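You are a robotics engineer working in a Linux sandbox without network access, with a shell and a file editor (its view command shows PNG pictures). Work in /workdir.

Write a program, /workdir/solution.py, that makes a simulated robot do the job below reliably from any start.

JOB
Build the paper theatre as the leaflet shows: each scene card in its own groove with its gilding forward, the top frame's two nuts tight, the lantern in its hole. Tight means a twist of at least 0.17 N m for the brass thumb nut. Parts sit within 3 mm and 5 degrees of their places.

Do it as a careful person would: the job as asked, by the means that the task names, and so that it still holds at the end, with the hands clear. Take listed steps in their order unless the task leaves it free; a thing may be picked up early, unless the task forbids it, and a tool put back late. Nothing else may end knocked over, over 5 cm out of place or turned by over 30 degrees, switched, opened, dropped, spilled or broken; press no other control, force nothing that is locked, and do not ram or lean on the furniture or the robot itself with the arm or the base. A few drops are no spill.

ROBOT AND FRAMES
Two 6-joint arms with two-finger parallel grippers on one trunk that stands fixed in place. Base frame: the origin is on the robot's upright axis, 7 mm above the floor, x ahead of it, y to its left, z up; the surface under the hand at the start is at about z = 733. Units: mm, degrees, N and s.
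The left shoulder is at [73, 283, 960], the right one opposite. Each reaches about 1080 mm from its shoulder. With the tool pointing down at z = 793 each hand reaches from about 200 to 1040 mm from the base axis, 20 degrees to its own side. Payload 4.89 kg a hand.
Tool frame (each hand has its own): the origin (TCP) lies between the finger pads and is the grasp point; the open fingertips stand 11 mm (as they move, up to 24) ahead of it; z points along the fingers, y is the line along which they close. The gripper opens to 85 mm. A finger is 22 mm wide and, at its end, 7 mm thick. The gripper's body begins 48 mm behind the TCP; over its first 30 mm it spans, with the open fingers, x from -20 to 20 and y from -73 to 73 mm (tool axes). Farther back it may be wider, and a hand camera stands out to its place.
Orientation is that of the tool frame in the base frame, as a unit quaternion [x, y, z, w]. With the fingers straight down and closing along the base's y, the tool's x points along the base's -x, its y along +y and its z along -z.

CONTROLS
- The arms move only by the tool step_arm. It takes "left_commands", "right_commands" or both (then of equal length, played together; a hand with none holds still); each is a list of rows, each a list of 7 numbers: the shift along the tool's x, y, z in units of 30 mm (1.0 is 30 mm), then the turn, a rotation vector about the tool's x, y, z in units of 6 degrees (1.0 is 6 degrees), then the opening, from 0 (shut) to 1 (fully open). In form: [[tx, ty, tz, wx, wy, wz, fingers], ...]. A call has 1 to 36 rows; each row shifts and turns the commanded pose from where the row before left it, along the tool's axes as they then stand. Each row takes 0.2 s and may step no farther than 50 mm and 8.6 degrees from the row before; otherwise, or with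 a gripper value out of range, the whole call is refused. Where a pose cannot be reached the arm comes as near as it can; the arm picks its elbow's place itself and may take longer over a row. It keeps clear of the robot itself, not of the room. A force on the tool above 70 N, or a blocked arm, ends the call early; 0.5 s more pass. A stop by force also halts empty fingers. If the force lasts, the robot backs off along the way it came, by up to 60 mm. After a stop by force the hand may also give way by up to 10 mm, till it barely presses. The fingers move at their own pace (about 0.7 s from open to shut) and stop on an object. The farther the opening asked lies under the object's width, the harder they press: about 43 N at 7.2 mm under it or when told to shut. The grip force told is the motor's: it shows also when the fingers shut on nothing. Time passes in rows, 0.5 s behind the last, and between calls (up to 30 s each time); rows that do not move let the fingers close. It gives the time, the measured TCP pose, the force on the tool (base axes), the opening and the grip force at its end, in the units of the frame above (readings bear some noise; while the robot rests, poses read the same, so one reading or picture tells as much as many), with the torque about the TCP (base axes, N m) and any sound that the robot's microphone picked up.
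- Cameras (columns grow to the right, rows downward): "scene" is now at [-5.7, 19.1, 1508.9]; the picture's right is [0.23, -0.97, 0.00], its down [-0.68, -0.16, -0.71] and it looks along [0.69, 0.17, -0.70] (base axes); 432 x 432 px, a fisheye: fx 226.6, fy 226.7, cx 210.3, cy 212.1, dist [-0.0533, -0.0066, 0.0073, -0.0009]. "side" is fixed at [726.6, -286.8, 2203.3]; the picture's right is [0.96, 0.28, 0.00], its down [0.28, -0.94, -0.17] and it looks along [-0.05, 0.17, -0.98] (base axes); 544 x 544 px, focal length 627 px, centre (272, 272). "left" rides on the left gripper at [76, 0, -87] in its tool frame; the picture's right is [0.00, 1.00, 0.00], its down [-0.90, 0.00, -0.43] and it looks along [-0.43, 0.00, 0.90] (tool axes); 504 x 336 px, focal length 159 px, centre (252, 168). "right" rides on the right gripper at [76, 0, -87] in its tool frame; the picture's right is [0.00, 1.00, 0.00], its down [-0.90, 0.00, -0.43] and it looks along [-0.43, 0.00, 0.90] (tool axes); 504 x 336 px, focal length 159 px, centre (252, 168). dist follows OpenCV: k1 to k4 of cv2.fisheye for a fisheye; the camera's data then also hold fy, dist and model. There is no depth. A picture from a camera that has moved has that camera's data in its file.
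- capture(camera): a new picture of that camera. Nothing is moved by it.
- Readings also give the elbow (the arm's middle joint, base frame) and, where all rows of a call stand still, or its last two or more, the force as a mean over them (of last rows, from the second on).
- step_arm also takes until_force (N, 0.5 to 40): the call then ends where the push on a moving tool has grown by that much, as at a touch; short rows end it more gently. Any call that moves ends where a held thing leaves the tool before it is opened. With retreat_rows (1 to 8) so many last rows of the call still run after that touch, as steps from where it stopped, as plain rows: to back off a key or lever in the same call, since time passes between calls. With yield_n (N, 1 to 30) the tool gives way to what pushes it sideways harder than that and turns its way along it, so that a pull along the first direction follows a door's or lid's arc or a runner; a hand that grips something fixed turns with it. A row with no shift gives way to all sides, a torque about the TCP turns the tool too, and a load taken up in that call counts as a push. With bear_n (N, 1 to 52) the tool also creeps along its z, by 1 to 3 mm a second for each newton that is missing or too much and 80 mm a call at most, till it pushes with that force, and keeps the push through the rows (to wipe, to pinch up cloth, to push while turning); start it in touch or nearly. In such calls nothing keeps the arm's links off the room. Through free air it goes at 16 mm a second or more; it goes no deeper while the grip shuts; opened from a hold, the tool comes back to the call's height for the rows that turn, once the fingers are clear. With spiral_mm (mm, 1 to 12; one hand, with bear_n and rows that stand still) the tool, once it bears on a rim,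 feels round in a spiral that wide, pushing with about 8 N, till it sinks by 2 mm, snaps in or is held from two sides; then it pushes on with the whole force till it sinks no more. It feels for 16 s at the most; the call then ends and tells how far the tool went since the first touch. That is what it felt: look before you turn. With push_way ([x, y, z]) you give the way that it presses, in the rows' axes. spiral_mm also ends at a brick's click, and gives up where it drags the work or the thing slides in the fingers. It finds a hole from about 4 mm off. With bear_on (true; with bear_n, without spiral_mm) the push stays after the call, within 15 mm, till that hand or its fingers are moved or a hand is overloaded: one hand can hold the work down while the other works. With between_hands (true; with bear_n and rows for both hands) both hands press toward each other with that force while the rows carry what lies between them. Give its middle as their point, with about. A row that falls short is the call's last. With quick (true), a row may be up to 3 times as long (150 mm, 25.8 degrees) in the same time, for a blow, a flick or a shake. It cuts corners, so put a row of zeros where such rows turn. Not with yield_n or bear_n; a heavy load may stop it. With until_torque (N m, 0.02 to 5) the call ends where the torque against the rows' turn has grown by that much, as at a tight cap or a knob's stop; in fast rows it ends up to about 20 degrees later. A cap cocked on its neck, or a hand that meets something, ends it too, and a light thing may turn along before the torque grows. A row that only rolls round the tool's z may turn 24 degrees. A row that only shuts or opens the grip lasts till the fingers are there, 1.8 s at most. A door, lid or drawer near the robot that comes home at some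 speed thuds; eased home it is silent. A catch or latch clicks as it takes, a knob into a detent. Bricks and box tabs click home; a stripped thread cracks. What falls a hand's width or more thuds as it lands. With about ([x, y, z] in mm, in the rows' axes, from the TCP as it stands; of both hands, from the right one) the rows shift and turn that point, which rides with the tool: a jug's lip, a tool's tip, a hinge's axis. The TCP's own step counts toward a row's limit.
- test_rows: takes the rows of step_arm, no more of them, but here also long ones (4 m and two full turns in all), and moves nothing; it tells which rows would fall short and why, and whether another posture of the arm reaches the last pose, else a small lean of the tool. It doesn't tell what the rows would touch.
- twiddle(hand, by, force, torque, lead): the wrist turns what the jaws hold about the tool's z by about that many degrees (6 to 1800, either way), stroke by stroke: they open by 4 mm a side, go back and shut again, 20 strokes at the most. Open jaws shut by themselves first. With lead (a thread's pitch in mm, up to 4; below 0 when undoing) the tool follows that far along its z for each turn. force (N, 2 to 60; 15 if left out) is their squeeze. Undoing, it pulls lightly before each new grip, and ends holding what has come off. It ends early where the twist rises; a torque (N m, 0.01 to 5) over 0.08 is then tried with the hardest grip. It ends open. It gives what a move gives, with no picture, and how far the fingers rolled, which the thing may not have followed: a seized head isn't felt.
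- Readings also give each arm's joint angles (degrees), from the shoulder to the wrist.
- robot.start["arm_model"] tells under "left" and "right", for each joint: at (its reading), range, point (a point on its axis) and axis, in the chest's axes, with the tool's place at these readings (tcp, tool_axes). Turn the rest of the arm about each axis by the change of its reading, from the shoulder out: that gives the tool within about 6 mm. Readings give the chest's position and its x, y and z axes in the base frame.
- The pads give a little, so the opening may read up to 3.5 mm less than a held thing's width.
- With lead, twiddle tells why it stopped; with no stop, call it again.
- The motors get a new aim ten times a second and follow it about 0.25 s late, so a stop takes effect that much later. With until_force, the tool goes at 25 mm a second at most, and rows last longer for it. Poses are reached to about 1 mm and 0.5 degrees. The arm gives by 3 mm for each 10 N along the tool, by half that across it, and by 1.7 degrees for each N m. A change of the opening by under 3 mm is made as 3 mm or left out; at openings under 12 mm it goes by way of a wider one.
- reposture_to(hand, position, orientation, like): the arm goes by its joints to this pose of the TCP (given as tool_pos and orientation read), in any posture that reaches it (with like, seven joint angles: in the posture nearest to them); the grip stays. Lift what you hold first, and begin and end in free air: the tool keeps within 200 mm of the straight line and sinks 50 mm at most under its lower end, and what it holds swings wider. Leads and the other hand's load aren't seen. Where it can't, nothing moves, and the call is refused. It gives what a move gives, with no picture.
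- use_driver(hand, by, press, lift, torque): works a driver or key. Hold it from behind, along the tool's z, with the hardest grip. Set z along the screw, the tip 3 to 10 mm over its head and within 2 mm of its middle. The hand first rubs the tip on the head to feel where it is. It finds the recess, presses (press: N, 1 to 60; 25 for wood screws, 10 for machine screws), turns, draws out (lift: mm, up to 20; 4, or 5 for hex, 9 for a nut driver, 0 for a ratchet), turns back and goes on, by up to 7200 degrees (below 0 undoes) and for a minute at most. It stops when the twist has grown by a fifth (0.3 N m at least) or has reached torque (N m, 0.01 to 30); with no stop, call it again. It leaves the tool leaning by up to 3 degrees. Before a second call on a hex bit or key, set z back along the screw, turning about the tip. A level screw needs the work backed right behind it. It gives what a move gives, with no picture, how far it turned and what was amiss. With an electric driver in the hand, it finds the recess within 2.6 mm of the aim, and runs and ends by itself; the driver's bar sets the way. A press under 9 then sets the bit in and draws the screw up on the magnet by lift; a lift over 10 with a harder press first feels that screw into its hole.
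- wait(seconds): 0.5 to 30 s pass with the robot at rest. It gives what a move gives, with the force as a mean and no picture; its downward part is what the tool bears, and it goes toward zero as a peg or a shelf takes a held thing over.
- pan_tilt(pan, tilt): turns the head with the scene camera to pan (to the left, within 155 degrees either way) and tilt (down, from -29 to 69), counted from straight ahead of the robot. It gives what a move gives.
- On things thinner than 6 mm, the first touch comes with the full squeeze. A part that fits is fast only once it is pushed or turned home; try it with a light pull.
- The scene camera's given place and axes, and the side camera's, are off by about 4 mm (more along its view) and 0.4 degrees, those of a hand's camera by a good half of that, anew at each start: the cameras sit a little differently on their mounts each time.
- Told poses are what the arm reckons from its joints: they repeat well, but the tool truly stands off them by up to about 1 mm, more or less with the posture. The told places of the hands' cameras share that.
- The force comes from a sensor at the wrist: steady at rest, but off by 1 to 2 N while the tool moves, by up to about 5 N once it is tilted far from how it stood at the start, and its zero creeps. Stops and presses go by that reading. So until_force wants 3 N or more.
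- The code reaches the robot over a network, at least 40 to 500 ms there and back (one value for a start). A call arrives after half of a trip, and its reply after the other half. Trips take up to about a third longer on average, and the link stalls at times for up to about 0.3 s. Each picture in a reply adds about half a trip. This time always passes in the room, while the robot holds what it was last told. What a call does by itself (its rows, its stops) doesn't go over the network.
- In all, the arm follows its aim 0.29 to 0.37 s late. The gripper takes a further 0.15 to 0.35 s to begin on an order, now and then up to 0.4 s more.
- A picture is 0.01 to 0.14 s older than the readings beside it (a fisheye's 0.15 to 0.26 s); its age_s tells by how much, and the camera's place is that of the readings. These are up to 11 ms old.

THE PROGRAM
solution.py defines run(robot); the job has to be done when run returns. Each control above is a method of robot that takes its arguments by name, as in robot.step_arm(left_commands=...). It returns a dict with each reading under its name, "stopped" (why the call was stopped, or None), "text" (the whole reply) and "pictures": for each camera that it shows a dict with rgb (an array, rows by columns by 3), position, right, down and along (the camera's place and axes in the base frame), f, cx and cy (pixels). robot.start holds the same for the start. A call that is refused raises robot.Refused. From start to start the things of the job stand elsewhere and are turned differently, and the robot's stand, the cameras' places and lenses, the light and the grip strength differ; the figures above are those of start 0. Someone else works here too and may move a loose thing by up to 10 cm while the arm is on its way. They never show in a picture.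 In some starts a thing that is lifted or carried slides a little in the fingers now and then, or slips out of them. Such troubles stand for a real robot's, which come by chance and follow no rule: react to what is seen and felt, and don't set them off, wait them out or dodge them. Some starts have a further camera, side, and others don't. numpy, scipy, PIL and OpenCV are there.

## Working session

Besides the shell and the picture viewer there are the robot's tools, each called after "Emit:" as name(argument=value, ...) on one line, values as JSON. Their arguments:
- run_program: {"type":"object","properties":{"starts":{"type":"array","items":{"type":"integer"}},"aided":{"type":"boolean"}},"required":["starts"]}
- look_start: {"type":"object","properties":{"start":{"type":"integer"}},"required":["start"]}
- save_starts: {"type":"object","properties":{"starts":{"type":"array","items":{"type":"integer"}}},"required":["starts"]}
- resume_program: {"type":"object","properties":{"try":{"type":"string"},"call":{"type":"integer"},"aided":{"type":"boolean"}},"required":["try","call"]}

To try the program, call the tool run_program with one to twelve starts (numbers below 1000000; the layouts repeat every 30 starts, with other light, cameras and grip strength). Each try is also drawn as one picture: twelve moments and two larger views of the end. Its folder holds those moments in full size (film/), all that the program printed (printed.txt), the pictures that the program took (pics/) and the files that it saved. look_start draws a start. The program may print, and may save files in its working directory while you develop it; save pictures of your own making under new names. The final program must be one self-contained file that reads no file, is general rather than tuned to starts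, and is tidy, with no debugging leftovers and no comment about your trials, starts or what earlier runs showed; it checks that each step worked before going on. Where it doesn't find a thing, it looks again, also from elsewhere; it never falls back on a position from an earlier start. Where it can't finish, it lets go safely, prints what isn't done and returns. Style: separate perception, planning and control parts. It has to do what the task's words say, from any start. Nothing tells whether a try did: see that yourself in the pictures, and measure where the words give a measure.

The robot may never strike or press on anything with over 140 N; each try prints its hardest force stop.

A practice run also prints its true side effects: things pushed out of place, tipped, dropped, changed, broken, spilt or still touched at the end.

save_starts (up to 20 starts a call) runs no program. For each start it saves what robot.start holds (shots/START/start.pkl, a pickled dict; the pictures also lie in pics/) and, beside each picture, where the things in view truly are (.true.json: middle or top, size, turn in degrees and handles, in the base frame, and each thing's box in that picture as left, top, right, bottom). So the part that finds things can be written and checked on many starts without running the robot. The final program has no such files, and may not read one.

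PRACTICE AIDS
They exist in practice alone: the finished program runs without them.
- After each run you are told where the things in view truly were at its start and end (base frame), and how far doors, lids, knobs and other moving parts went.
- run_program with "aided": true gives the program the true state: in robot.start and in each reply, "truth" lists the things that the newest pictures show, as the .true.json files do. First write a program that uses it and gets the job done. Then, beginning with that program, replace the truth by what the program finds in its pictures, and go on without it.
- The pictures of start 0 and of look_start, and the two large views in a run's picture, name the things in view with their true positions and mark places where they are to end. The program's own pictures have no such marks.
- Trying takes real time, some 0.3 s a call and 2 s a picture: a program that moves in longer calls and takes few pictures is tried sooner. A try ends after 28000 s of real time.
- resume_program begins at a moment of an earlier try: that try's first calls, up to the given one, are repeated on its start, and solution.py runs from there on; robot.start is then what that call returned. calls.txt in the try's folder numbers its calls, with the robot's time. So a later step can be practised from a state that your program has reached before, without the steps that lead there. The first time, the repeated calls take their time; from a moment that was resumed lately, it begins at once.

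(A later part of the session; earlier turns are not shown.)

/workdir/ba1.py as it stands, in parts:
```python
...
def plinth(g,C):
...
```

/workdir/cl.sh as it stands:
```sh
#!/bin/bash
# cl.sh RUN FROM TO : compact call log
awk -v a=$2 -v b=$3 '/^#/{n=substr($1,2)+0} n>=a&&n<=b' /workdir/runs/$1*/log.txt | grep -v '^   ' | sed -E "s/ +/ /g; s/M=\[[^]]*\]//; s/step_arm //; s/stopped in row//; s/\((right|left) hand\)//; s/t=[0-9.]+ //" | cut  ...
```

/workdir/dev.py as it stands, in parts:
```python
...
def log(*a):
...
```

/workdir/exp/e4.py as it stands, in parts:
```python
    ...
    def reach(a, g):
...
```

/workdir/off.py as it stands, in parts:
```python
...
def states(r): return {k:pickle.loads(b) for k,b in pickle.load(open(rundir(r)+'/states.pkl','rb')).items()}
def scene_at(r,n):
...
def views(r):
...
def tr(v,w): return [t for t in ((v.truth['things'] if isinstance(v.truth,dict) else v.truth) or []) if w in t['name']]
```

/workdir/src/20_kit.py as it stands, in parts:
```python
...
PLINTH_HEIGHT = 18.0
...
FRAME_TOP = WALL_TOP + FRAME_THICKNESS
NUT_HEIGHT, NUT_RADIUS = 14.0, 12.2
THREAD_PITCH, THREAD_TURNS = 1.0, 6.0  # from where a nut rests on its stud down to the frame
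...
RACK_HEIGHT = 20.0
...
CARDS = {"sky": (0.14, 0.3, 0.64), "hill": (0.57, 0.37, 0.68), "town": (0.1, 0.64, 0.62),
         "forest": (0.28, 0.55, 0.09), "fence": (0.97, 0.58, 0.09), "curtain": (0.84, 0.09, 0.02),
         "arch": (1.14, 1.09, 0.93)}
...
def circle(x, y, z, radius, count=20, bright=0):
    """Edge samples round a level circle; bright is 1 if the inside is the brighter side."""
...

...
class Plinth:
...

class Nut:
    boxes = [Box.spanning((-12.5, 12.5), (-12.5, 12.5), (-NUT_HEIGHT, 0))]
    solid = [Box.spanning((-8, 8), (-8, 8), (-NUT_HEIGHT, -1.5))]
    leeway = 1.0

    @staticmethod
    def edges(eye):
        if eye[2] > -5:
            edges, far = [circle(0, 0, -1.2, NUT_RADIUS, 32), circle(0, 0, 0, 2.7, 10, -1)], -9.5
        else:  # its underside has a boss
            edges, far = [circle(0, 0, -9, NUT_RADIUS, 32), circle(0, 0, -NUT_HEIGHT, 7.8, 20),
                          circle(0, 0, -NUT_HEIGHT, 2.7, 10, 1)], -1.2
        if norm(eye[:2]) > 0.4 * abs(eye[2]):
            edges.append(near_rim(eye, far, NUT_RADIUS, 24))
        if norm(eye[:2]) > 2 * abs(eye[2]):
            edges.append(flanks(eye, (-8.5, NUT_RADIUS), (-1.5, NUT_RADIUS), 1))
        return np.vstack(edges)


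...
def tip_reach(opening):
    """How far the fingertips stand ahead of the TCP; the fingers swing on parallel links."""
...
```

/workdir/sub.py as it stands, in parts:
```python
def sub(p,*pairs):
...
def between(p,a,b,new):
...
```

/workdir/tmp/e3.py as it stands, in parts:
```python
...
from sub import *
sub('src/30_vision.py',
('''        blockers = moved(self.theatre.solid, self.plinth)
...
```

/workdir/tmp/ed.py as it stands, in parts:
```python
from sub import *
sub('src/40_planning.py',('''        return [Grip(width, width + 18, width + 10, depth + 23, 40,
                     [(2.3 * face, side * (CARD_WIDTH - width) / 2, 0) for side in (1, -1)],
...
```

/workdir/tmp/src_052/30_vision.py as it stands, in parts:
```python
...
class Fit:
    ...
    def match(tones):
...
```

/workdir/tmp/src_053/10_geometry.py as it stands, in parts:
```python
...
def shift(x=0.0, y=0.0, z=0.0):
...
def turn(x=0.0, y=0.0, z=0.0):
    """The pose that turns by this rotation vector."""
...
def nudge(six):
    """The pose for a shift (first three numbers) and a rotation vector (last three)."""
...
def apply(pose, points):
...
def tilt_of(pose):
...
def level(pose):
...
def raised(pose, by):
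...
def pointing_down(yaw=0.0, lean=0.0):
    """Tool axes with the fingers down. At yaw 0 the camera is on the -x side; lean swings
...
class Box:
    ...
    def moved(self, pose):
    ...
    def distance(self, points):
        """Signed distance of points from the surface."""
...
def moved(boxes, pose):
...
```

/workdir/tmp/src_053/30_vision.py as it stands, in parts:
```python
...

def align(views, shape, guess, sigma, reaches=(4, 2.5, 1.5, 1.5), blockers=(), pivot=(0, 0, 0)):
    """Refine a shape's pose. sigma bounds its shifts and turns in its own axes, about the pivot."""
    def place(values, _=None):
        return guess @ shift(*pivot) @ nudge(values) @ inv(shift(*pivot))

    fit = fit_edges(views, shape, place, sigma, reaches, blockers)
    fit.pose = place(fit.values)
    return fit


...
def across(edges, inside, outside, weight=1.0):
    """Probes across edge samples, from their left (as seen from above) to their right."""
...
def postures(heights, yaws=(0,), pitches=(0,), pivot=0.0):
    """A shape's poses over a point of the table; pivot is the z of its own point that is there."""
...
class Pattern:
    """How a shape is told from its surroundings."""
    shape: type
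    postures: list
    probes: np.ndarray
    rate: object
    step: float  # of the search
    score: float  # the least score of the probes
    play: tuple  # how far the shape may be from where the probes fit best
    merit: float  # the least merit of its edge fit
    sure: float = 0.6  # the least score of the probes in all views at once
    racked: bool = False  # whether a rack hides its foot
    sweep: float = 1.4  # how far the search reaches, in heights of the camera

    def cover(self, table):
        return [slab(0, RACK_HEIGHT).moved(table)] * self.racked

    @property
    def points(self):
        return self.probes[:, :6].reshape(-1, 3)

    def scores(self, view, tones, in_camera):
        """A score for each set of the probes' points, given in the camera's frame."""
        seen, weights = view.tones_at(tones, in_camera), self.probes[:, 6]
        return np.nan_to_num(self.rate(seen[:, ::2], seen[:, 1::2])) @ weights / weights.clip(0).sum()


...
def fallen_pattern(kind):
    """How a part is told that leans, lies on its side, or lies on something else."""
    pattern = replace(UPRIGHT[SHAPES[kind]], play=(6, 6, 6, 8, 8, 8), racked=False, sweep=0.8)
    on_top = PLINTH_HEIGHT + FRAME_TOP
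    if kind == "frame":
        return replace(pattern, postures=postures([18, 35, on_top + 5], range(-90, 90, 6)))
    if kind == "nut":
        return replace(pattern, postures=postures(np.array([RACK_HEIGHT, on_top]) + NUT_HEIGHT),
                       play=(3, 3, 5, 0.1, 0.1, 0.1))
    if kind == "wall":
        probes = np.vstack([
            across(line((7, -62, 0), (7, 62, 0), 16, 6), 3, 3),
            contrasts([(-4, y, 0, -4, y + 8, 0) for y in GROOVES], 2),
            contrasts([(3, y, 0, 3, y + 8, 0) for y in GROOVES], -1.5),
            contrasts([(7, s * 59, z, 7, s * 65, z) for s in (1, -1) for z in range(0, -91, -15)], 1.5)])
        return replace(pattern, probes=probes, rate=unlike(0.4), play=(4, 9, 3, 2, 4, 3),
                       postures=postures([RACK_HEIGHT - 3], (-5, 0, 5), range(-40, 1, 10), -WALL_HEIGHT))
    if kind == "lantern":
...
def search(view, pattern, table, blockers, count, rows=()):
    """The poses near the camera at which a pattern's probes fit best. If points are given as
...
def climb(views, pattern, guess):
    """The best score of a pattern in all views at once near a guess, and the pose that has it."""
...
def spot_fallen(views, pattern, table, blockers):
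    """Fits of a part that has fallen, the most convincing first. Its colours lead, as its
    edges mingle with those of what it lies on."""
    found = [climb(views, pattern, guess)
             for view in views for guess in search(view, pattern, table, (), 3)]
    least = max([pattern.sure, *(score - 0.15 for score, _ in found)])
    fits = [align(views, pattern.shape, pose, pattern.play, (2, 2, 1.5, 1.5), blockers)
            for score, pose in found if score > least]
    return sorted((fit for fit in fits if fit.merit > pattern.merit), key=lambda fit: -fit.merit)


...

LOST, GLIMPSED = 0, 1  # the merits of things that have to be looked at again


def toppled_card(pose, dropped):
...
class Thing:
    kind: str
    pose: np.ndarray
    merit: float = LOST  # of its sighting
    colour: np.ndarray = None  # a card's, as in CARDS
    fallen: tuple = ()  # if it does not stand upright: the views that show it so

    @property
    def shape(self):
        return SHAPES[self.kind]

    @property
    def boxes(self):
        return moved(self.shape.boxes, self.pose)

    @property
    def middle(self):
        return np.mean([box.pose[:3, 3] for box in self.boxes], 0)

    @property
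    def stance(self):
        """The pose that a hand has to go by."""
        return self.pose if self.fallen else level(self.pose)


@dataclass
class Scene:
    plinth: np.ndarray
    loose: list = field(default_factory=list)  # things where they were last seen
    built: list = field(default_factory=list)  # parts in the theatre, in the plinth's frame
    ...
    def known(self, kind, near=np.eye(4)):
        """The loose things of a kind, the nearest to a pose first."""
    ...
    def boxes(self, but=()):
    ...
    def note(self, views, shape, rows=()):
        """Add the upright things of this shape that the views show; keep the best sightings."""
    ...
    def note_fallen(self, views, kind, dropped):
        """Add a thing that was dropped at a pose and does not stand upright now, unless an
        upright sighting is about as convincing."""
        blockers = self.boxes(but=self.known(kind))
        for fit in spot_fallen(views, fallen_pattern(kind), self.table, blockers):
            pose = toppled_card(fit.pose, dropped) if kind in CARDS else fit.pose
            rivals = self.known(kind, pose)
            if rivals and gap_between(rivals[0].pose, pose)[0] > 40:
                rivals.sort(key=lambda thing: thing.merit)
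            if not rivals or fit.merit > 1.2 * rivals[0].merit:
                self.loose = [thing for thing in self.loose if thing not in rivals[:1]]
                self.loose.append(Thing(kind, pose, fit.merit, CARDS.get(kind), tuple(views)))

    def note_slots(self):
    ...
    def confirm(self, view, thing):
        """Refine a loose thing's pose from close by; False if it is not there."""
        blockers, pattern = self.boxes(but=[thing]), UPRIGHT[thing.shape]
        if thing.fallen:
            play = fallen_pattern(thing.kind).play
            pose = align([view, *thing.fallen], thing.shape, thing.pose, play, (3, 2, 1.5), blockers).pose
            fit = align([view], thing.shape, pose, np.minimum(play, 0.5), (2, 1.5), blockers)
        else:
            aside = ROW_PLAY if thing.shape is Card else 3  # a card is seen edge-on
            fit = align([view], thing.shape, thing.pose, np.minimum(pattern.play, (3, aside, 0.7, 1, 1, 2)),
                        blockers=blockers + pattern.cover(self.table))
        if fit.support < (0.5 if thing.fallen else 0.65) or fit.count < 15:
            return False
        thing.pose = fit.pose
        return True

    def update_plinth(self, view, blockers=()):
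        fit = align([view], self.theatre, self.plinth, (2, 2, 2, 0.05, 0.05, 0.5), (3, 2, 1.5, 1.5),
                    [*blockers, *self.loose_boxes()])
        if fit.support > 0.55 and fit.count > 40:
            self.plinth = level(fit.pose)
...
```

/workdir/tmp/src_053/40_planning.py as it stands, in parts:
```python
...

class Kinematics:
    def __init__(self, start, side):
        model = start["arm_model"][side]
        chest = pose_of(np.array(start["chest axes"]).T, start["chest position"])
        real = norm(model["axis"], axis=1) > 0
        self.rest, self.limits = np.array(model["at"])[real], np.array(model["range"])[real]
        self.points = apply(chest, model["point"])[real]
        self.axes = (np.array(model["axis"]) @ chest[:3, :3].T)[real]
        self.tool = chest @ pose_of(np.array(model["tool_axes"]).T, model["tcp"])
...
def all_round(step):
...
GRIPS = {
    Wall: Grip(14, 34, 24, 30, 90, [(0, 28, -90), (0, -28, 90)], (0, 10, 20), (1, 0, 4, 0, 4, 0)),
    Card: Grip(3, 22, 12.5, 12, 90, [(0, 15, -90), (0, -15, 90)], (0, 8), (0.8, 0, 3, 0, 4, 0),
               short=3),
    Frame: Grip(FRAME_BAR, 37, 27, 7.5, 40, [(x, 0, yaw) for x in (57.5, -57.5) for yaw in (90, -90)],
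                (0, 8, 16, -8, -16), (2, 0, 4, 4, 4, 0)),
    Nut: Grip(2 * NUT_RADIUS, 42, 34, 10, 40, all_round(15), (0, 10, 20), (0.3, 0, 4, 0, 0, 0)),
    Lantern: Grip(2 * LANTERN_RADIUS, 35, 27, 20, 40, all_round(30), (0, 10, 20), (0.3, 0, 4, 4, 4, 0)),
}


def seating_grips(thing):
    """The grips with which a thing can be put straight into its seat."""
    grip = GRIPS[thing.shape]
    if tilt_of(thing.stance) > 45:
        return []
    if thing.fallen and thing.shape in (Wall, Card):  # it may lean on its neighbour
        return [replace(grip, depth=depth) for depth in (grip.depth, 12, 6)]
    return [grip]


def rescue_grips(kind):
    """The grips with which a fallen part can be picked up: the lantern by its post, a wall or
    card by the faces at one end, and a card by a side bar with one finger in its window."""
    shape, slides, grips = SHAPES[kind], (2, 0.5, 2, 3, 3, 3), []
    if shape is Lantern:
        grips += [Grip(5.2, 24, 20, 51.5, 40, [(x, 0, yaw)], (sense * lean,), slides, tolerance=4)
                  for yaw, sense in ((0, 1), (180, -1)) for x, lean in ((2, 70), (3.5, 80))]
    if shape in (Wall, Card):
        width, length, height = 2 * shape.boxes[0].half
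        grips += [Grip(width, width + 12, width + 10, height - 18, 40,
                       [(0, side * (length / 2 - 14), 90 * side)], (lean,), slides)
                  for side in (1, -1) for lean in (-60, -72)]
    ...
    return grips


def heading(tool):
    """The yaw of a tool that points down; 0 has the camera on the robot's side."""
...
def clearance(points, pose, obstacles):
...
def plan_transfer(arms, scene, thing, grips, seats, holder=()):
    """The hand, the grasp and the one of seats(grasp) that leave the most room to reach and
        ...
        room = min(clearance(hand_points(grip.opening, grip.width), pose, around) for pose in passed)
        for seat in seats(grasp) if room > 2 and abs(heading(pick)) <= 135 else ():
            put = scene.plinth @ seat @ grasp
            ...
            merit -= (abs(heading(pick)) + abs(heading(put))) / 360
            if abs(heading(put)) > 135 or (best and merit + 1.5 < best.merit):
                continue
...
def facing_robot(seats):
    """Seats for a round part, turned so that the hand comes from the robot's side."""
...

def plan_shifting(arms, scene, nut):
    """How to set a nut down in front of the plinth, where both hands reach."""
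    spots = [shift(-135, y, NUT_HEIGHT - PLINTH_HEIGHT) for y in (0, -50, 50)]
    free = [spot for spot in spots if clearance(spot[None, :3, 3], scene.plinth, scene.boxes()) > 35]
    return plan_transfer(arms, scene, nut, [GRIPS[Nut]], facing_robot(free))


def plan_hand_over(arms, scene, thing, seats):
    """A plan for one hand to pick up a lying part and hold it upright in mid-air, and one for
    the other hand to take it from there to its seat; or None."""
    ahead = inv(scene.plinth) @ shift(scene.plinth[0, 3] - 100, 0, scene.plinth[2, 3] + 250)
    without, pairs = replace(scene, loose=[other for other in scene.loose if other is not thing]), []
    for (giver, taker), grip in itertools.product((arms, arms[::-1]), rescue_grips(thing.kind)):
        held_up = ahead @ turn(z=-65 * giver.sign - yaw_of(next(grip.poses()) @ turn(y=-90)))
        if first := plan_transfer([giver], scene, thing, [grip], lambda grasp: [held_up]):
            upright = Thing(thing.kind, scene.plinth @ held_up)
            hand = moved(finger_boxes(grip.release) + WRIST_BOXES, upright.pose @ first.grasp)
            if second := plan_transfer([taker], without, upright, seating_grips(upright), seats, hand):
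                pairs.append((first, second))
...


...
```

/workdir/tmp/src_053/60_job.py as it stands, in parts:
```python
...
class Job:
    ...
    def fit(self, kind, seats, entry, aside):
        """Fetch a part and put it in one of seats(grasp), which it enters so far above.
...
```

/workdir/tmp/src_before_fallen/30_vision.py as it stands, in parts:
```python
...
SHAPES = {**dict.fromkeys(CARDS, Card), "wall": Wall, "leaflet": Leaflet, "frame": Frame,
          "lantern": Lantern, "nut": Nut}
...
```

View /workdir/tmp/a.png

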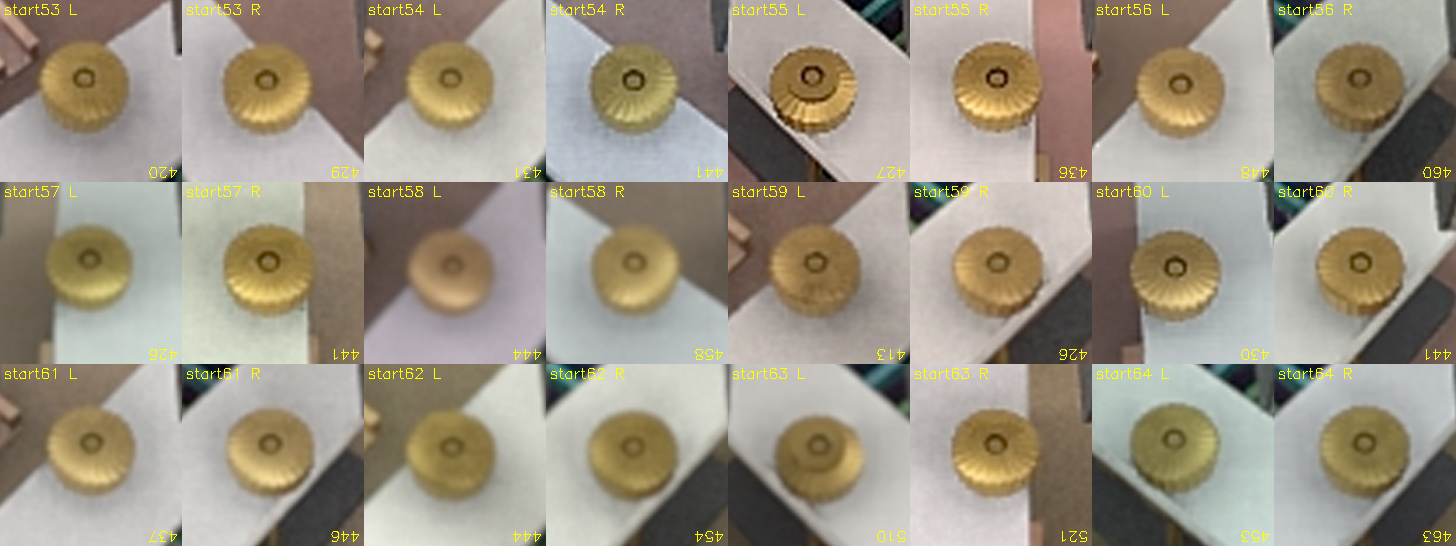

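```bash
cd /workdir && ./cl.sh 053_start55 340 350 | cut -c1-220; ./cl.sh 053_start63 392 397 | cut -c1-220;  ./cl.sh 053_start63 407 412 | cut -c1-220; cat > tmp/e.py <<'EOF'
from sub import *
sub('src/30_vision.py',
('''def align(views, shape, guess, sigma, reaches=(4, 2.5, 1.5, 1.5), blockers=(), pivot=(0, 0, 0)):
    """Refine a shape's pose. sigma bounds its shifts and turns in its own axes, about the pivot."""
    def place(values, _=None):
        return guess @ shift(*pivot) @ nudge(values) @ inv(shift(*pivot))
''','''def align(views, shape, guess, sigma, reaches=(4, 2.5, 1.5, 1.5), blockers=(), lying=np.eye(4)):
    """Refine the pose of a shape that is lying so against a guess. sigma bounds the shifts and
    turns in the guess's axes."""
    def place(values, _=None):
        return guess @ nudge(values) @ lying
'''),
('''    sweep: float = 1.4  # how far the search reaches, in heights of the camera
''','''    sweep: float = 1.4  # how far the search reaches, in heights of the camera
    ways: tuple = (np.eye(4),)  # in which the shape may lie that the probes do not tell apart
'''),
('''        return replace(pattern, postures=postures(np.array([RACK_HEIGHT, on_top]) + NUT_HEIGHT),
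                       play=(3, 3, 5, 0.1, 0.1, 0.1))
''','''        on_rim = postures([-2], range(0, 360, 30), [-90], -NUT_HEAD / 2)
        return replace(pattern, postures=postures(np.array([0, RACK_HEIGHT, on_top]) + NUT_HEIGHT),
                       probes=across(circle(0, 0, -4, NUT_RADIUS, 12), 7, 8),
                       play=(3, 3, 5, 0.1, 0.1, 10), ways=(np.eye(4), Nut.UPTURNED, *on_rim))
'''),
('''    least = max([pattern.sure, *(score - 0.15 for score, _ in found)])
    fits = [align(views, pattern.shape, pose, pattern.play, (2, 2, 1.5, 1.5), blockers)
            for score, pose in found if score > least]
''','''    least = max([pattern.sure, *(score - 0.15 for score, _ in found)])
    fits = [align(views, pattern.shape, pose, pattern.play, (2, 2, 1.5, 1.5), blockers, lying)
            for score, pose in found if score > least for lying in pattern.ways]
'''))
sub('src/20_kit.py',
('NUT_HEIGHT, NUT_RADIUS = 14.0, 12.2','NUT_HEIGHT, NUT_HEAD, NUT_RADIUS = 14.0, 9.0, 12.2'),
('''class Nut:
''','''class Nut:
    """A knurled head with a boss under it."""
    UPTURNED = shift(z=-NUT_HEIGHT) @ turn(y=180)
'''),
('''        else:  # its underside has a boss
            edges, far = [circle(0, 0, -9, NUT_RADIUS, 32)''','''        else:
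            edges, far = [circle(0, 0, -NUT_HEAD, NUT_RADIUS, 32)'''))
EOF
PYTHONPATH=. python3 tmp/e.py; grep -n "spot Nut\|fallen Nut" runs/053_start{55,63,61}/log.txt | cut -c1-200; ls runs | tr '\n' ' '
```

```text
#340 left n=5 p=[ 428.2 519. 1066.6] w=42.3 F=[0.1 0.1 0. ]  G=0.2 
#341 right n=16 p=[ 431.2 -520.4 1067.3] w=33.9 F=[-0.2 -0.6 -0.7]  G=0.0 
#342 left n=16 p=[699.4 349.6 822.5] w=42.3 F=[-0.5 -0.3 0.4]  G=0.0 
TAKE
#344 left n=2 p=[699.2 348.7 795.9] w=42.3 F=[0.4 0.3 0.5]  G=0.1 
#345 left n=4 p=[701. 349.7 796.3] w=42.3 F=[-0.2 -0.2 0. ]  G=0.0 
#346 left n=4 p=[699.7 349.7 795.9] w=42.3 F=[ 0. 0.1 -0.3]  G=0.1 
#347 left n=8 {'until_force': 5} p=[699.7 349.7 778.6] w=42.3 F=[ 0.2 -0.2 0.1]  G=0.0 
#348 left n=5 p=[699.7 349.7 778.6] w=24.8 F=[0.3 0. 0.1]  G=25.5 
#349 left n=8 p=[699.9 349.8 818.1] w=0.0 F=[-0.1 0. -1.4]  G=20.3  8 : the held thing left the tool 
SLIPPED ('the part slipped out of the left hand',) ['take:1597', 'move:1382', '_play2:2031', 'play:1371']
#350 left n=5 p=[699.9 349.8 818.1] w=85.0 F=[-0.2 -0.2 -1.1]  G=0.0 
#392 left n=2 p=[528.6 345.4 779.4] w=42.4 F=[-0.1 0.2 0.6]  G=0.0 
#393 left n=4 p=[528.5 344.9 779.1] w=42.4 F=[-0.1 0.4 0.2]  G=0.0 
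#394 left n=8 {'until_force': 5} p=[528.6 344.7 760.9] w=42.4 F=[0.1 0.1 0.1]  G=0.1 
#395 left n=5 p=[528.6 344.7 760.8] w=24.8 F=[0.2 0.3 0.2]  G=33.3 
#396 left n=8 p=[529. 344.5 800.3] w=0.0 F=[-0.3 0.4 -0.5]  G=26.9  8 : the held thing left the tool 
SLIPPED ('the part slipped out of the left hand',) ['take:1597', 'move:1382', '_play2:2031', 'play:1371']
#397 left n=5 p=[529. 344.5 800.2] w=85.3 F=[-0.1 -0.1 -0.4]  G=0.0 
#407 left n=2 p=[529.3 381.7 777.8] w=42.4 F=[ 0.2 -0.2 0.7]  G=0.0 
#408 left n=4 p=[529.4 381.6 777.9] w=42.4 F=[-0.1 0.4 0.3]  G=0.0 
#409 left n=8 {'until_force': 5} p=[529.3 381.6 759.5] w=42.4 F=[0.1 0.3 0.7]  G=0.2 
#410 left n=5 p=[529.3 381.6 759.6] w=24.4 F=[ 0.2 -0.1 0.6]  G=33.7 
#411 left n=8 p=[529.2 381.4 799.5] w=0.0 F=[-0.2 0.3 -0.5]  G=25.1  8 : the held thing left the tool 
SLIPPED ('the part slipped out of the left hand',) ['take:1597', 'move:1382', '_play2:2031', 'play:1371']
#412 left n=5 p=[529.3 381.4 799.4] w=85.3 F=[-0.3 0.6 -0.6]  G=0.2 
runs/053_start55/log.txt:18:   spot Nut [6, 8, 10, 12] [559.3   10.99] 102; [553.77  65.71] 27;
runs/053_start55/log.txt:30:   spot Nut [17, 19, 21, 23] [699.96 349.33] 184; [561.44  11.65] 148;
runs/053_start55/log.txt:506:   spot Nut [352, 354, 356] [700.99 384.52] 116;
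runs/053_start55/log.txt:507:   fallen Nut [352, 354, 356]
runs/053_start63/log.txt:18:   spot Nut [6, 8, 10, 12]
runs/053_start63/log.txt:30:   spot Nut [17, 19, 21, 23] [528.8  345.06] 133; [655.14 313.77] 132;
runs/053_start63/log.txt:623:   spot Nut [399, 401, 403] [529.7  381.53] 94;
runs/053_start63/log.txt:624:   fallen Nut [399, 401, 403]
runs/053_start63/log.txt:640:   spot Nut [414, 416, 418] [529.59 365.81] 80;
runs/053_start63/log.txt:641:   fallen Nut [414, 416, 418]
runs/053_start61/log.txt:18:   spot Nut [6, 8, 10, 12]
runs/053_start61/log.txt:30:   spot Nut [17, 19, 21, 23] [616.31 447.49] 182; [530.13 418.58] 90;
runs/053_start61/log.txt:565:   spot Nut [357, 359, 361] [650.27 212.2 ] 99;
runs/053_start61/log.txt:566:   fallen Nut [357, 359, 361]
002_start1 004_start0 005_start0 006_start0 006_start18 006_start27 006_start3 006_start6 006_start8 007_start0 008_start0 009_start0 010_start11 010_start14 010_start16 010_start2 010_start21 010_start26 010_start29 010_start8 011_start0 012_start1 013_start1 014_start1 015_start1 016_start1 017_start2 017_start3 017_start4 017_start5 018_start10 018_start5 018_start6 018_start7 018_start8 018_start9 019_start9 020_start10 020_start11 020_start7 020_start9 021_start10 021_start11 021_start12 021_start13 021_start14 021_start15 021_start16 021_start17 022_start14 023_start1 023_start13 023_start14 024_start10 025_start14 026_start10 027_start11 027_start14 027_start17 027_start18 027_start19 027_start20 028_start21 028_start22 028_start23 028_start24 028_start25 028_start26 028_start27 028_start28 028_start29 028_start30 028_start31 028_start32 029_start32 030_start32 031_start22 032_start22 033_start33 033_start34 033_start35 033_start36 033_start37 033_start38 033_start39 033_start40 033_start41 033_start42 033_start43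 033_start44 034_start33 035_start43 036_start43 037_start43 038_start36 039_start36 040_start36 041_start36 042_start36 043_start36 044_start36 045_start36 046_start36 047_start36 048_start36 049_start36 050_start36 051_start36 052_start33 052_start41 052_start42 052_start43 052_start45 052_start46 052_start47 052_start48 052_start49 052_start50 052_start51 052_start52 053_start53 053_start54 053_start55 053_start56 053_start57 053_start58 053_start59 053_start60 053_start61 053_start62 053_start63 053_start64 
```

```bash
cd /workdir && cat > tmp/n4.py <<'EOF'
from off import *
import re
from multiprocessing import Pool
def one(d):
    r=os.path.basename(d); out=[]
    try: L=open(d+'/log.txt').read().split('\n'); V=views(r)
    except Exception: return out
    for i,l in enumerate(L):
        if not l.startswith('PLAN nut') or 'NONE' in l: continue
        m=next((re.match(r'   fit Nut views=\[(\d+)',x) for x in L[i:i+12] if x.startswith('   fit Nut')),None)
        if not m: continue
        n=int(m[1]); v=V[n]; sc=scene_at(r,n); p=[float(x) for x in l.split('[')[1].split(']')[0].split()]
        pose=sc.plinth@shift(*p[:3])
        a=align([v],Nut,pose,(3,3,.7,.1,.1,.1))
        if a.support<.6 or a.count<15: continue
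        b=align([v],Nut,a.pose,(3,3,.7,.1,.1,.1),(2,1.5,1.5),lying=Nut.UPTURNED)
        t=tr(v,'nut'); tilt=min(t,key=lambda t:norm(t['centre']-pose[:3,3]))['tilt'] if t else -1
        out.append((b.merit/a.merit,r,n,tilt,a.merit,a.support,b.merit,b.support,a.pose))
    return out
if __name__=='__main__':
    R=sum(Pool(8).map(one,[d for d in sorted(glob.glob('/workdir/runs/0*')) if d.split('/')[-1]>='018']),[])
    R.sort(key=lambda x:-x[0]); pickle.dump(R,open('/workdir/tmp/nutconf.pkl','wb')); print(len(R))
    for x in R[:25]: print('%.2f %s %d tilt %s up %.0f/%.2f flip %.0f/%.2f'%x[:8])
EOF
nproc; time ./py tmp/n4.py
```

```text
2multiprocessing.pool.RemoteTraceback: 
"""
Traceback (most recent call last):
  File "/workdir/tmp/n4.py", line 12, in one
    n=int(m[1]); v=V[n]; sc=scene_at(r,n); p=[float(x) for x in l.split('[')[1].split(']')[0].split()]
                            ~~~~~~~~^^^^^
  File "/workdir/off.py", line 21, in scene_at
    S=states(r); st=S[max([k for k in S if k<=n],default=min(S))]; sc=Scene(st[1],[Thing(*t) for t in st[3]],[Thing(*t) for t in st[4]],[Thing(*t) for t in st[5]] if isinstance(st[5],list) else []); return sc
                                                         ~~~^^^
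ValueError: min() iterable argument is empty
"""

The above exception was the direct cause of the following exception:

Traceback (most recent call last):
  File "/workdir/tmp/n4.py", line 21, in <module>
    R=sum(Pool(8).map(one,[d for d in sorted(glob.glob('/workdir/runs/0*')) if d.split('/')[-1]>='018']),[])
          ~~~~~~~~~~~^^^^^^^^^^^^^^^^^^^^^^^^^^^^^^^^^^^^^^^^^^^^^^^^^^^^^^^^^^^^^^^^^^^^^^^^^^^^^^^^^^^
ValueError: min() iterable argument is empty

real	0m13.360s
user	0m21.190s
sys	0m4.229s
```

```bash
cd /workdir && sed -i "s/V=views(r)$/V=views(r); min(states(r))/; s/Pool(8)/Pool(2)/" tmp/n4.py && time ./py tmp/n4.py
```

```text
144
1.85 053_start63 406 tilt -1 up 33/0.84 flip 61/0.96
1.80 053_start63 421 tilt -1 up 35/0.86 flip 63/0.97
1.69 033_start35 376 tilt -1 up 35/0.86 flip 59/0.94
1.65 053_start55 359 tilt -1 up 37/0.88 flip 61/0.96
1.62 051_start36 324 tilt 180 up 37/0.88 flip 60/0.94
1.62 050_start36 369 tilt 180 up 29/0.80 flip 47/0.85
1.54 050_start36 394 tilt 180 up 37/0.88 flip 57/0.93
1.54 050_start36 438 tilt 180 up 37/0.88 flip 57/0.93
1.49 050_start36 350 tilt 180 up 37/0.88 flip 55/0.91
1.41 050_start36 324 tilt 180 up 37/0.88 flip 52/0.88
1.34 050_start36 413 tilt 180 up 35/0.86 flip 47/0.85
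1.12 052_start48 340 tilt 0 up 49/1.00 flip 55/0.91
1.10 027_start20 348 tilt 0 up 49/1.00 flip 54/0.90
1.08 021_start12 313 tilt 0 up 49/1.00 flip 53/0.90
1.08 052_start45 310 tilt 0 up 49/1.00 flip 53/0.90
1.00 052_start49 328 tilt 0 up 45/0.96 flip 45/0.85
0.98 033_start34 337 tilt 0 up 49/1.00 flip 48/0.86
0.98 053_start64 352 tilt -1 up 49/1.00 flip 48/0.85
0.96 052_start43 377 tilt 0 up 47/0.98 flip 45/0.84
0.96 053_start55 311 tilt -1 up 47/0.98 flip 45/0.84
0.92 028_start22 306 tilt 0 up 49/1.00 flip 45/0.84
0.92 052_start51 355 tilt 0 up 49/1.00 flip 45/0.84
0.92 053_start53 318 tilt -1 up 49/1.00 flip 45/0.84
0.92 053_start62 336 tilt -1 up 49/1.00 flip 45/0.84
0.90 027_start19 363 tilt 0 up 49/1.00 flip 44/0.82
real	0m12.441s
user	0m20.178s
sys	0m3.349s
```

```bash
cd /workdir && cat > tmp/e.py <<'EOF'
from sub import *
sub('src/30_vision.py',
('''LOST, GLIMPSED = 0, 1  # the merits of things that have to be looked at again
''','''LOST, GLIMPSED = 0, 1  # the merits of things that have to be looked at again
CLEARLY = 1.2  # a thing counts as fallen if that fits the pictures so many times better
'''),
('''            if not rivals or fit.merit > 1.2 * rivals[0].merit:''','''            if not rivals or fit.merit > CLEARLY * rivals[0].merit:'''),
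('''        """Refine a loose thing's pose from close by; False if it is not there."""''',
 '''        """Refine a loose thing's pose from close by; False if it is not there, or lies otherwise."""'''),
('''            return False
        thing.pose = fit.pose
        return True
''','''            return False
        if thing.shape is Nut and thing.upright:
            upturned = align([view], Nut, fit.pose, pattern.play, (2, 1.5, 1.5), blockers, Nut.UPTURNED)
            if upturned.merit > CLEARLY * fit.merit:
                return False
        thing.pose = fit.pose
        return True
'''),
('''        return self.pose if self.fallen else level(self.pose)
''','''        return self.pose if self.fallen else level(self.pose)

    @property
    def upright(self):
        """Whether its top is more or less up."""
        return self.stance[2, 2] > 0.7
'''),
("if it does not stand upright: the views that show it so","if it does not stand as it did at first: the views that show it so"))
sub('src/40_planning.py',
('''    if tilt_of(thing.stance) > 45:
        return []''','''    if not thing.upright:
        return []'''),
('''class Kinematics:''','''WIDEST_HEADING = 170.0  # the wrist never turns the camera through the back


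class Kinematics:'''),
('abs(heading(pick)) <= 135','abs(heading(pick)) <= WIDEST_HEADING'),
('abs(heading(put)) > 135','abs(heading(put)) > WIDEST_HEADING'))
between('src/40_planning.py','def plan_shifting','def plan_hand_over','''def plan_shifting(arms, scene, nut):
    """How to set a nut down in front of the plinth, where both hands reach. If it is not upright,
    the hand tips it by a quarter turn on the way: from its head to its rim, or from there to its boss."""
    spots = [shift(-135, y, NUT_HEIGHT - PLINTH_HEIGHT) for y in (0, -50, 50)]
    free = [spot for spot in spots if clearance(spot[None, :3, 3], scene.plinth, scene.boxes(but=[nut])) > 35]
    if nut.upright:
        return plan_transfer(arms, scene, nut, [GRIPS[Nut]], facing_robot(free))
    grip = replace(GRIPS[Nut], slides=RESCUE_SLIDES, short=0)
    if tilt_of(nut.pose) < 45:
        grip = replace(grip, depth=7.5, leans=(-165,))
    else:
        grip = replace(grip, depth=13, leans=(-75,), places=[(-4, 0, 0)])
    tipped = [raised(spot, NUT_RADIUS - NUT_HEIGHT) @ pointing_down(yaw, -65) @ shift(z=-tip_reach(grip.width))
              for spot in free for yaw in (120, -120, 150, -150)]
    return plan_transfer(arms, scene, nut, [grip], lambda grasp: [tool @ inv(grasp) for tool in tipped])


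''')
sub('src/40_planning.py',
('''    shape, slides, grips = SHAPES[kind], (2, 0.5, 2, 3, 3, 3), []''','''    shape, slides, grips = SHAPES[kind], RESCUE_SLIDES, []'''),
('''all_round(30), (0, 10, 20), (0.3, 0, 4, 4, 4, 0)),
}
''','''all_round(30), (0, 10, 20), (0.3, 0, 4, 4, 4, 0)),
}
RESCUE_SLIDES = (2, 0.5, 2, 3, 3, 3)
'''))
EOF
PYTHONPATH=. python3 tmp/e.py; cat > tmp/n5.py <<'EOF'
from off import *
import re,time,sys
from multiprocessing import Pool
def one(d):
    r=os.path.basename(d); out=[]
    try: L=open(d+'/log.txt').read().split('\n'); min(states(r))
    except Exception: return out
    T=[eval(m[1]) for l in L if (m:=re.match(r'   spot Nut (\[\d+, \d+, \d+\])',l))]
    T=[t for t in T if t[0]>100]
    if not T: return out
    V=views(r)
    for ns in T:
        vs=[V[n] for n in ns]; sc=scene_at(r,ns[0])
        for t in sc.known('nut'): t.merit=LOST
        t0=time.time(); sc.note(vs,Nut); a=[t.merit for t in sc.known('nut',vs[0].tool)]; sc.note_fallen(vs,'nut',vs[0].tool); t0=time.time()-t0
        s=f'{r} {ns[0]} {t0:.0f}s up {np.round(a)}'
        for th in sc.known('nut',vs[0].tool):
            if th.merit<=0: continue
            tt=tr(vs[0],'nut'); t=min(tt,key=lambda t:norm(t['centre']-th.middle)) if tt else None
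            s+=f" | {'F' if th.fallen else 'U'} {th.merit:.0f} tilt {np.degrees(np.arccos(np.clip(th.pose[2,2],-1,1))):.0f} at {np.round(apply(inv(sc.plinth),th.middle))}"+(f" true {t['tilt']} err {np.round(th.middle-t['centre'],1)}" if t else '')
        out.append(s)
    return out
if __name__=='__main__':
    for x in sum(Pool(2).map(one,[d for d in sorted(glob.glob('/workdir/runs/0*')) if d.split('/')[-1]>=sys.argv[1]]),[]): print(x)
EOF
time ./py tmp/n5.py 027
```

```text
033_start35 369 4s up [87.] | F 107 tilt 180 at [-84. 414.  -5.]
033_start39 389 4s up [67.] | F 141 tilt 0 at [ 84. 250. -12.] true 0 err [ 1.   1.1 -2.2]
033_start39 396 2s up [138.] | U 138 tilt 0 at [ 83. 248. -11.] true 0 err [-0.  -0.2 -0.8]
033_start39 404 5s up [141.] | U 141 tilt 0 at [ 83. 248. -10.] true 0 err [-0.7 -0.2 -0.4]
033_start41 306 4s up [109. 113.] | U 109 tilt 0 at [167. 302. -10.] true 0 err [-0.8 -0.2 -0.1] | U 113 tilt 0 at [ 26. 407. -11.] true 0 err [-0.4 -0.5 -1.5]
033_start41 316 4s up [113. 115.] | U 113 tilt 0 at [167. 302. -10.] true 0 err [-0.9 -0.2 -0. ] | U 115 tilt 0 at [ 26. 407. -12.] true 0 err [-0.4 -0.5 -1.7]
033_start41 326 4s up [107. 123.] | U 107 tilt 0 at [167. 302. -10.] true 0 err [-0.5 -0.2 -0.1] | U 123 tilt 0 at [ 26. 407. -12.] true 0 err [-0.4 -0.3 -2. ]
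050_start36 316 3s up [94. 25.] | U 94 tilt 0 at [183.   6. -12.] true 180 err [-0.1 -0.4 -0.9] | U 25 tilt 0 at [ 73. 401. -11.] true 0 err [ 3.2 -6.1 -0.3]
050_start36 362 3s up [0 0] | F 137 tilt 180 at [ 38. -69. 104.] true 180 err [ 0.2  0.  -0.2]
050_start36 406 4s up [0 0] | F 67 tilt 180 at [26. -6. 96.] true 180 err [0.7 0.7 2.7]
050_start36 452 3s up [40.  0.] | F 122 tilt 0 at [ -40. -194.    6.] true 0 err [ 1.  -0.1 -1.9]
050_start36 497 3s up [0 0] | F 142 tilt 90 at [ 21. -70. 110.] true 90 err [ 0.   0.6 -1. ]
051_start36 316 4s up [88. 41.] | F 158 tilt 180 at [183.   6.  -9.] true 180 err [-0.1 -0.2  1.9] | U 41 tilt 0 at [ 73. 398. -11.] true 0 err [ 2.8 -9.  -0.6]
052_start41 335 4s up [110. 125.] | U 110 tilt 0 at [ 91. 121.  -9.] true 0 err [-0.8 -0.1  0.8] | U 125 tilt 0 at [ 26. 408. -11.] true 0 err [-0.3 -0.2 -1.1]
052_start41 374 4s up [118.] | U 118 tilt 0 at [ 49. 479. -11.] true 0 err [-0.1 -0.6 -0.7]
052_start52 343 3s up [126.] | U 126 tilt 0 at [181. 186. -11.] true 0 err [-0.5  0.4 -0.4]
053_start55 352 3s up [116.] | F 162 tilt 180 at [ 10. 490. -11.]
053_start56 333 4s up [129.  98.] | U 129 tilt 0 at [-32. 337. -12.] | U 98 tilt 0 at [137. 399. -10.]
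053_start58 337 6s up [118. 141.] | U 118 tilt 0 at [-38. 340. -12.] | U 141 tilt 0 at [ 29. 439. -12.]
053_start61 357 4s up [99.] | U 99 tilt 0 at [-50. 123. -11.]
053_start62 328 4s up [134.  96.] | U 134 tilt 0 at [-141.  109.  -11.] | U 96 tilt 0 at [-166.  326.  -10.]
053_start63 399 3s up [94.] | F 148 tilt 180 at [-138.  416.  -11.]
053_start63 414 2s up [80.] | F 129 tilt 180 at [-138.  400.  -11.]
real	0m47.551s
user	1m25.180s
sys	0m1.711s
```

```bash
cd /workdir && cat > tmp/n6.py <<'EOF'
from off import *
C=[('033_start35',(369,371,373)),('033_start39',(389,391,393)),('050',(316,318,320)),('050',(362,364,366)),('050',(406,408,410)),('050',(452,454,456)),('050',(497,499,501)),('052_start41',(335,337,339)),('053_start55',(352,354,356)),('053_start58',(337,339,341)),('053_start61',(357,359,361)),('053_start62',(328,330,332)),('053_start63',(414,416,418))]
for r,ns in C:
    V=views(r); vs=[V[n] for n in ns]; sc=scene_at(r,ns[0]); pat=fallen_pattern('nut'); bl=sc.boxes(but=sc.known('nut'))
    found=[climb(vs,pat,g) for v in vs for g in search(v,pat,sc.table,(),3)]
    print(r,ns[0])
    seen=[]
    for s,p in sorted(found,key=lambda f:-f[0]):
        if s<.55: continue
        if sum(norm(p[:3,3]-q)<15 for q in seen)>1: continue
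        seen.append(p[:3,3]); o=f'   {s:.2f} {np.round((inv(sc.plinth)@p)[:3,3])}'
        for reach in ((2,2,1.5,1.5),(4,3,2,2,1.5,1.5)):
            F=[align(vs,Nut,p,pat.play,reach,bl,w).merit for w in pat.ways]; o+=f' | {F[0]:.0f} {F[1]:.0f} {max(F[2:]):.0f}'
        print(o)
EOF
time ./py tmp/n6.py
```

```text
033_start35 369
   1.00 [-82. 406.   8.] | 0 43 69 | 44 98 57
   1.00 [-82. 409.  10.] | 19 107 36 | 86 169 57
   0.99 [-67.  41.   3.] | 30 10 0 | 30 2 24
   0.99 [-67.  45.   7.] | -36 -46 -24 | 62 6 18
   0.78 [-26. 115.   6.] | -11 -36 11 | -12 -38 7
   0.75 [ 21. 120.  13.] | -44 -57 -17 | -39 -42 -3
   0.71 [ -4. 120.  12.] | -45 -74 -13 | -51 -76 -15
033_start39 389
   1.00 [-69.  39.   6.] | 50 24 34 | 90 44 32
   1.00 [ 69. 231.  14.] | 87 51 64 | 90 47 82
   1.00 [-67.  44.  -6.] | -0 -0 26 | -0 -0 26
   1.00 [ 71. 233.  11.] | 78 48 86 | 84 70 86
   1.00 [ 83. 252.  -7.] | 141 56 109 | 141 60 115
   0.72 [-13.  30. 106.] | 37 31 75 | 37 33 64
050 316
   1.00 [180.   5. -10.] | 68 55 110 | 78 59 92
   1.00 [181.   2.   2.] | 26 58 81 | 82 145 124
   1.00 [177.   5.   9.] | 108 43 87 | 98 79 117
   0.61 [ 75.  21. 101.] | -64 -57 -30 | 1 -54 -29
050 362
   1.00 [ 38. -67. 107.] | 87 137 75 | 82 145 70
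   1.00 [ 33. -72. 117.] | -5 15 29 | 12 28 59
   0.62 [-72.  39.  16.] | -23 -12 23 | -14 4 28
   0.59 [  8.  82. -11.] | -0 -0 -0 | -0 -0 -0
050 406
   1.00 [ 20.  -7. 112.] | 6 41 44 | -1 45 45
   1.00 [ 25.  -6. 103.] | 66 58 60 | 43 59 76
   0.85 [-70.  44.  -3.] | -0 -0 11 | -0 -0 10
   0.83 [-68.  42.   6.] | 17 10 15 | 36 -20 22
050 452
   1.00 [ -44. -193.   19.] | 116 44 75 | 114 96 99
   1.00 [ -39. -190.    5.] | 122 90 81 | 120 80 91
   0.99 [ -39. -191.    5.] | 118 84 81 | 118 86 85
   0.72 [ 18. -86.  26.] | -48 -76 -8 | -46 -49 -9
   0.60 [ 44. -62.  -4.] | -0 -0 -0 | -0 -0 -0
050 497
   1.00 [ 17. -68. 121.] | -9 44 82 | 1 36 79
   1.00 [ 17. -68. 121.] | -9 22 67 | -3 30 85
   0.81 [-68.  40.   6.] | 2 12 21 | 14 16 16
   0.81 [-68.  40.   7.] | 1 10 16 | 12 14 14
052_start41 335
   1.00 [ 83. 118.  15.] | 110 68 94 | 106 64 92
   1.00 [ 91. 123.   1.] | 107 69 93 | 107 67 93
   1.00 [ 77. 120.  24.] | 75 57 43 | 83 43 42
   1.00 [ 90. 116.  -1.] | 110 -29 89 | 106 74 98
053_start55 352
   1.00 [  5. 487.  11.] | 76 56 86 | 118 22 100
   1.00 [ 11. 488.   3.] | 114 162 113 | 112 164 121
   1.00 [  5. 488.  -9.] | 50 57 103 | 104 59 97
053_start58 337
   1.00 [-48. 339.  12.] | 58 19 6 | 98 57 23
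   1.00 [-37. 340.  -5.] | 116 97 70 | 116 98 72
   1.00 [-47. 338.  11.] | 112 18 23 | 102 53 40
   0.99 [ 30. 438.  -5.] | 142 124 60 | 144 120 64
   0.99 [ 30. 438.  -5.] | 144 120 70 | 142 122 65
   0.99 [ 20. 434.   7.] | 138 112 51 | 136 114 42
   0.97 [ 14. 431.  14.] | 61 27 27 | 53 46 29
053_start61 357
   0.91 [-51. 124.  14.] | 86 75 64 | 99 71 64
   0.88 [-49. 124.   6.] | 100 94 78 | 100 96 78
   0.85 [ 19. -93. 113.] | -1 -0 21 | -1 -0 24
   0.82 [-71.  40.   4.] | 8 35 26 | 8 31 54
   0.82 [-71.  39.   3.] | 4 42 21 | 4 33 43
053_start62 328
   1.00 [-67.  39.  -1.] | -0 -0 33 | -0 -0 41
   1.00 [-145.  101.   17.] | 56 79 88 | 64 97 91
   1.00 [-69.  42.   2.] | -0 78 34 | -0 78 56
   1.00 [-144.  105.   13.] | 78 119 87 | 99 98 119
053_start63 414
   1.00 [-137.  399.   -8.] | 76 129 102 | 76 131 110
   1.00 [-143.  400.   -6.] | 30 30 94 | 74 34 92
real	1m21.397s
user	1m20.286s
sys	0m0.510s
```

```bash
cd /workdir && cat > tmp/e.py <<'EOF'
from sub import *
sub('src/30_vision.py',
('''        return replace(pattern, postures=postures(np.array([0, RACK_HEIGHT, on_top]) + NUT_HEIGHT),
                       probes=across(circle(0, 0, -4, NUT_RADIUS, 12), 7, 8),
                       play=(3, 3, 5, 0.1, 0.1, 10), ways=(np.eye(4), Nut.UPTURNED, *on_rim))
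''','''        head = circle(0, 0, -6, NUT_RADIUS, 12)
        probes = np.vstack([across(head, 8, 8, 4), across(head, 4, 5), across(head, 1.5, 2.5)])
        return replace(pattern, probes=probes, play=(4, 4, 7, 0.1, 0.1, 10), step=3.5,
                       postures=postures(np.array([0, RACK_HEIGHT, on_top]) + NUT_HEIGHT),
                       ways=(np.eye(4), Nut.UPTURNED, *on_rim))
'''),
("on_rim = postures([-2], range(0, 360, 30), [-90], -NUT_HEAD / 2)","on_rim = postures([-6], range(0, 360, 30), [-90], -6)"),
('''            rivals = self.known(kind, pose)
''','''            thing = Thing(kind, pose, fit.merit, CARDS.get(kind), tuple(views))
            if Plinth.boxes[0].moved(self.plinth).distance(thing.middle) < 3:  # a marking on the plinth
                continue
            rivals = self.known(kind, pose)
'''),
('''                self.loose = [thing for thing in self.loose if thing not in rivals[:1]]
                self.loose.append(Thing(kind, pose, fit.merit, CARDS.get(kind), tuple(views)))
''','''                self.loose = [other for other in self.loose if other not in rivals[:1]] + [thing]
'''))
EOF
PYTHONPATH=. python3 tmp/e.py; time ./py tmp/n6.py
```

```text
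033_start35 369
   0.99 [-85. 415.   2.] | 47 173 80 | 83 173 85
   0.99 [-85. 415.   2.] | 47 173 78 | 79 170 81
   0.93 [-70.  40.   4.] | 2 24 36 | 16 -8 24
   0.92 [-70.  44.   8.] | -6 -34 23 | 14 2 33
   0.75 [ 32. 105.  -7.] | 27 13 44 | 15 62 56
   0.70 [ 22. 117.  12.] | -51 -23 2 | -29 -20 34
   0.65 [ -6. 117.  12.] | -45 -46 -12 | -51 -58 -20
033_start39 389
   0.97 [-70.  43.   3.] | 30 38 33 | 30 46 30
   0.97 [-70.  43.   3.] | 30 42 41 | 30 46 34
   0.93 [ 74. 239.   7.] | 138 79 82 | 138 69 92
   0.62 [57. 48. 12.] | -0 -0 -0 | -0 -0 -0
   0.62 [59. 47. 10.] | -0 -0 -0 | -0 -0 -0
050 316
   0.99 [180.   7.   3.] | 84 153 115 | 84 155 120
   0.99 [180.   7.   3.] | 86 155 115 | 82 155 117
   0.66 [280. -15.   1.] | -0 -0 -0 | -0 -0 -0
   0.56 [74. 25. 97.] | -9 -53 -8 | 1 3 -19
050 362
   1.00 [ 36. -68. 111.] | 82 139 54 | 80 140 55
   1.00 [ 36. -69. 111.] | 82 133 59 | 86 117 65
   0.56 [-71.  42.   5.] | 20 17 31 | 20 19 30
050 406
   0.99 [ 24.  -6. 100.] | 48 99 83 | 48 15 89
   0.99 [24. -6. 99.] | 46 111 77 | 46 64 79
   0.81 [-72.  44.  -5.] | -0 -0 4 | -0 -0 2
   0.81 [-72.  44.  -6.] | -0 -0 2 | -0 -0 2
050 452
   0.96 [ -41. -194.   15.] | 116 118 91 | 116 122 95
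   0.96 [ -41. -194.   15.] | 118 118 89 | 118 120 91
   0.65 [ 17. -87.  30.] | -52 -60 0 | -64 -60 -2
   0.57 [ 53. -54. -13.] | -0 -0 -0 | -0 -0 -0
050 497
   0.94 [ 22. -67. 115.] | 11 10 128 | 7 3 134
   0.94 [ 22. -67. 115.] | 7 7 130 | 7 11 132
   0.78 [-71.  51. -17.] | -0 -0 -0 | -0 -0 -0
   0.78 [-71.  51. -17.] | -0 -0 -0 | -0 -0 -0
052_start41 335
   0.96 [ 84. 121.  13.] | 109 70 91 | 108 73 91
   0.96 [ 83. 121.  14.] | 107 72 91 | 109 74 89
   0.79 [-71.  39.  -1.] | -0 -0 17 | -0 -0 20
   0.79 [-71.  39.  -1.] | -0 -0 21 | -0 -0 15
053_start55 352
   0.98 [  9. 490.  -4.] | 112 166 104 | 112 166 110
   0.97 [  7. 489.   2.] | 112 164 105 | 114 164 109
053_start58 337
   0.94 [-40. 340.   2.] | 116 101 61 | 114 100 66
   0.94 [-41. 340.   2.] | 122 94 62 | 120 94 58
   0.89 [ 27. 437.   0.] | 142 122 67 | 144 124 65
   0.89 [ 25. 435.   4.] | 144 120 65 | 144 120 68
053_start61 357
   0.86 [-51. 126.  14.] | 83 66 77 | 101 70 86
   0.85 [-52. 126.  10.] | 87 23 76 | 98 88 77
   0.78 [-71.  41.   6.] | 13 33 36 | 13 28 30
   0.78 [-71.  41.   6.] | 20 31 28 | 20 28 35
   0.73 [ 18. -93. 114.] | 4 -0 28 | 4 -0 26
053_start62 328
   0.99 [-141.  108.    1.] | 133 123 139 | 134 129 130
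   0.99 [-142.  107.    2.] | 133 127 131 | 134 123 125
   0.93 [-69.  42.   2.] | -0 -0 30 | -0 84 30
   0.93 [-69.  42.   2.] | -0 88 48 | -0 84 60
   0.74 [-93. -24.  -8.] | 9 -5 73 | 21 26 77
   0.63 [-13. 105.  -1.] | 16 25 46 | 20 32 47
053_start63 414
   0.97 [-139.  400.   -2.] | 76 128 103 | 74 129 103
   0.97 [-139.  400.    2.] | 74 125 101 | 74 126 105
real	1m19.757s
user	1m18.564s
sys	0m0.501s
```

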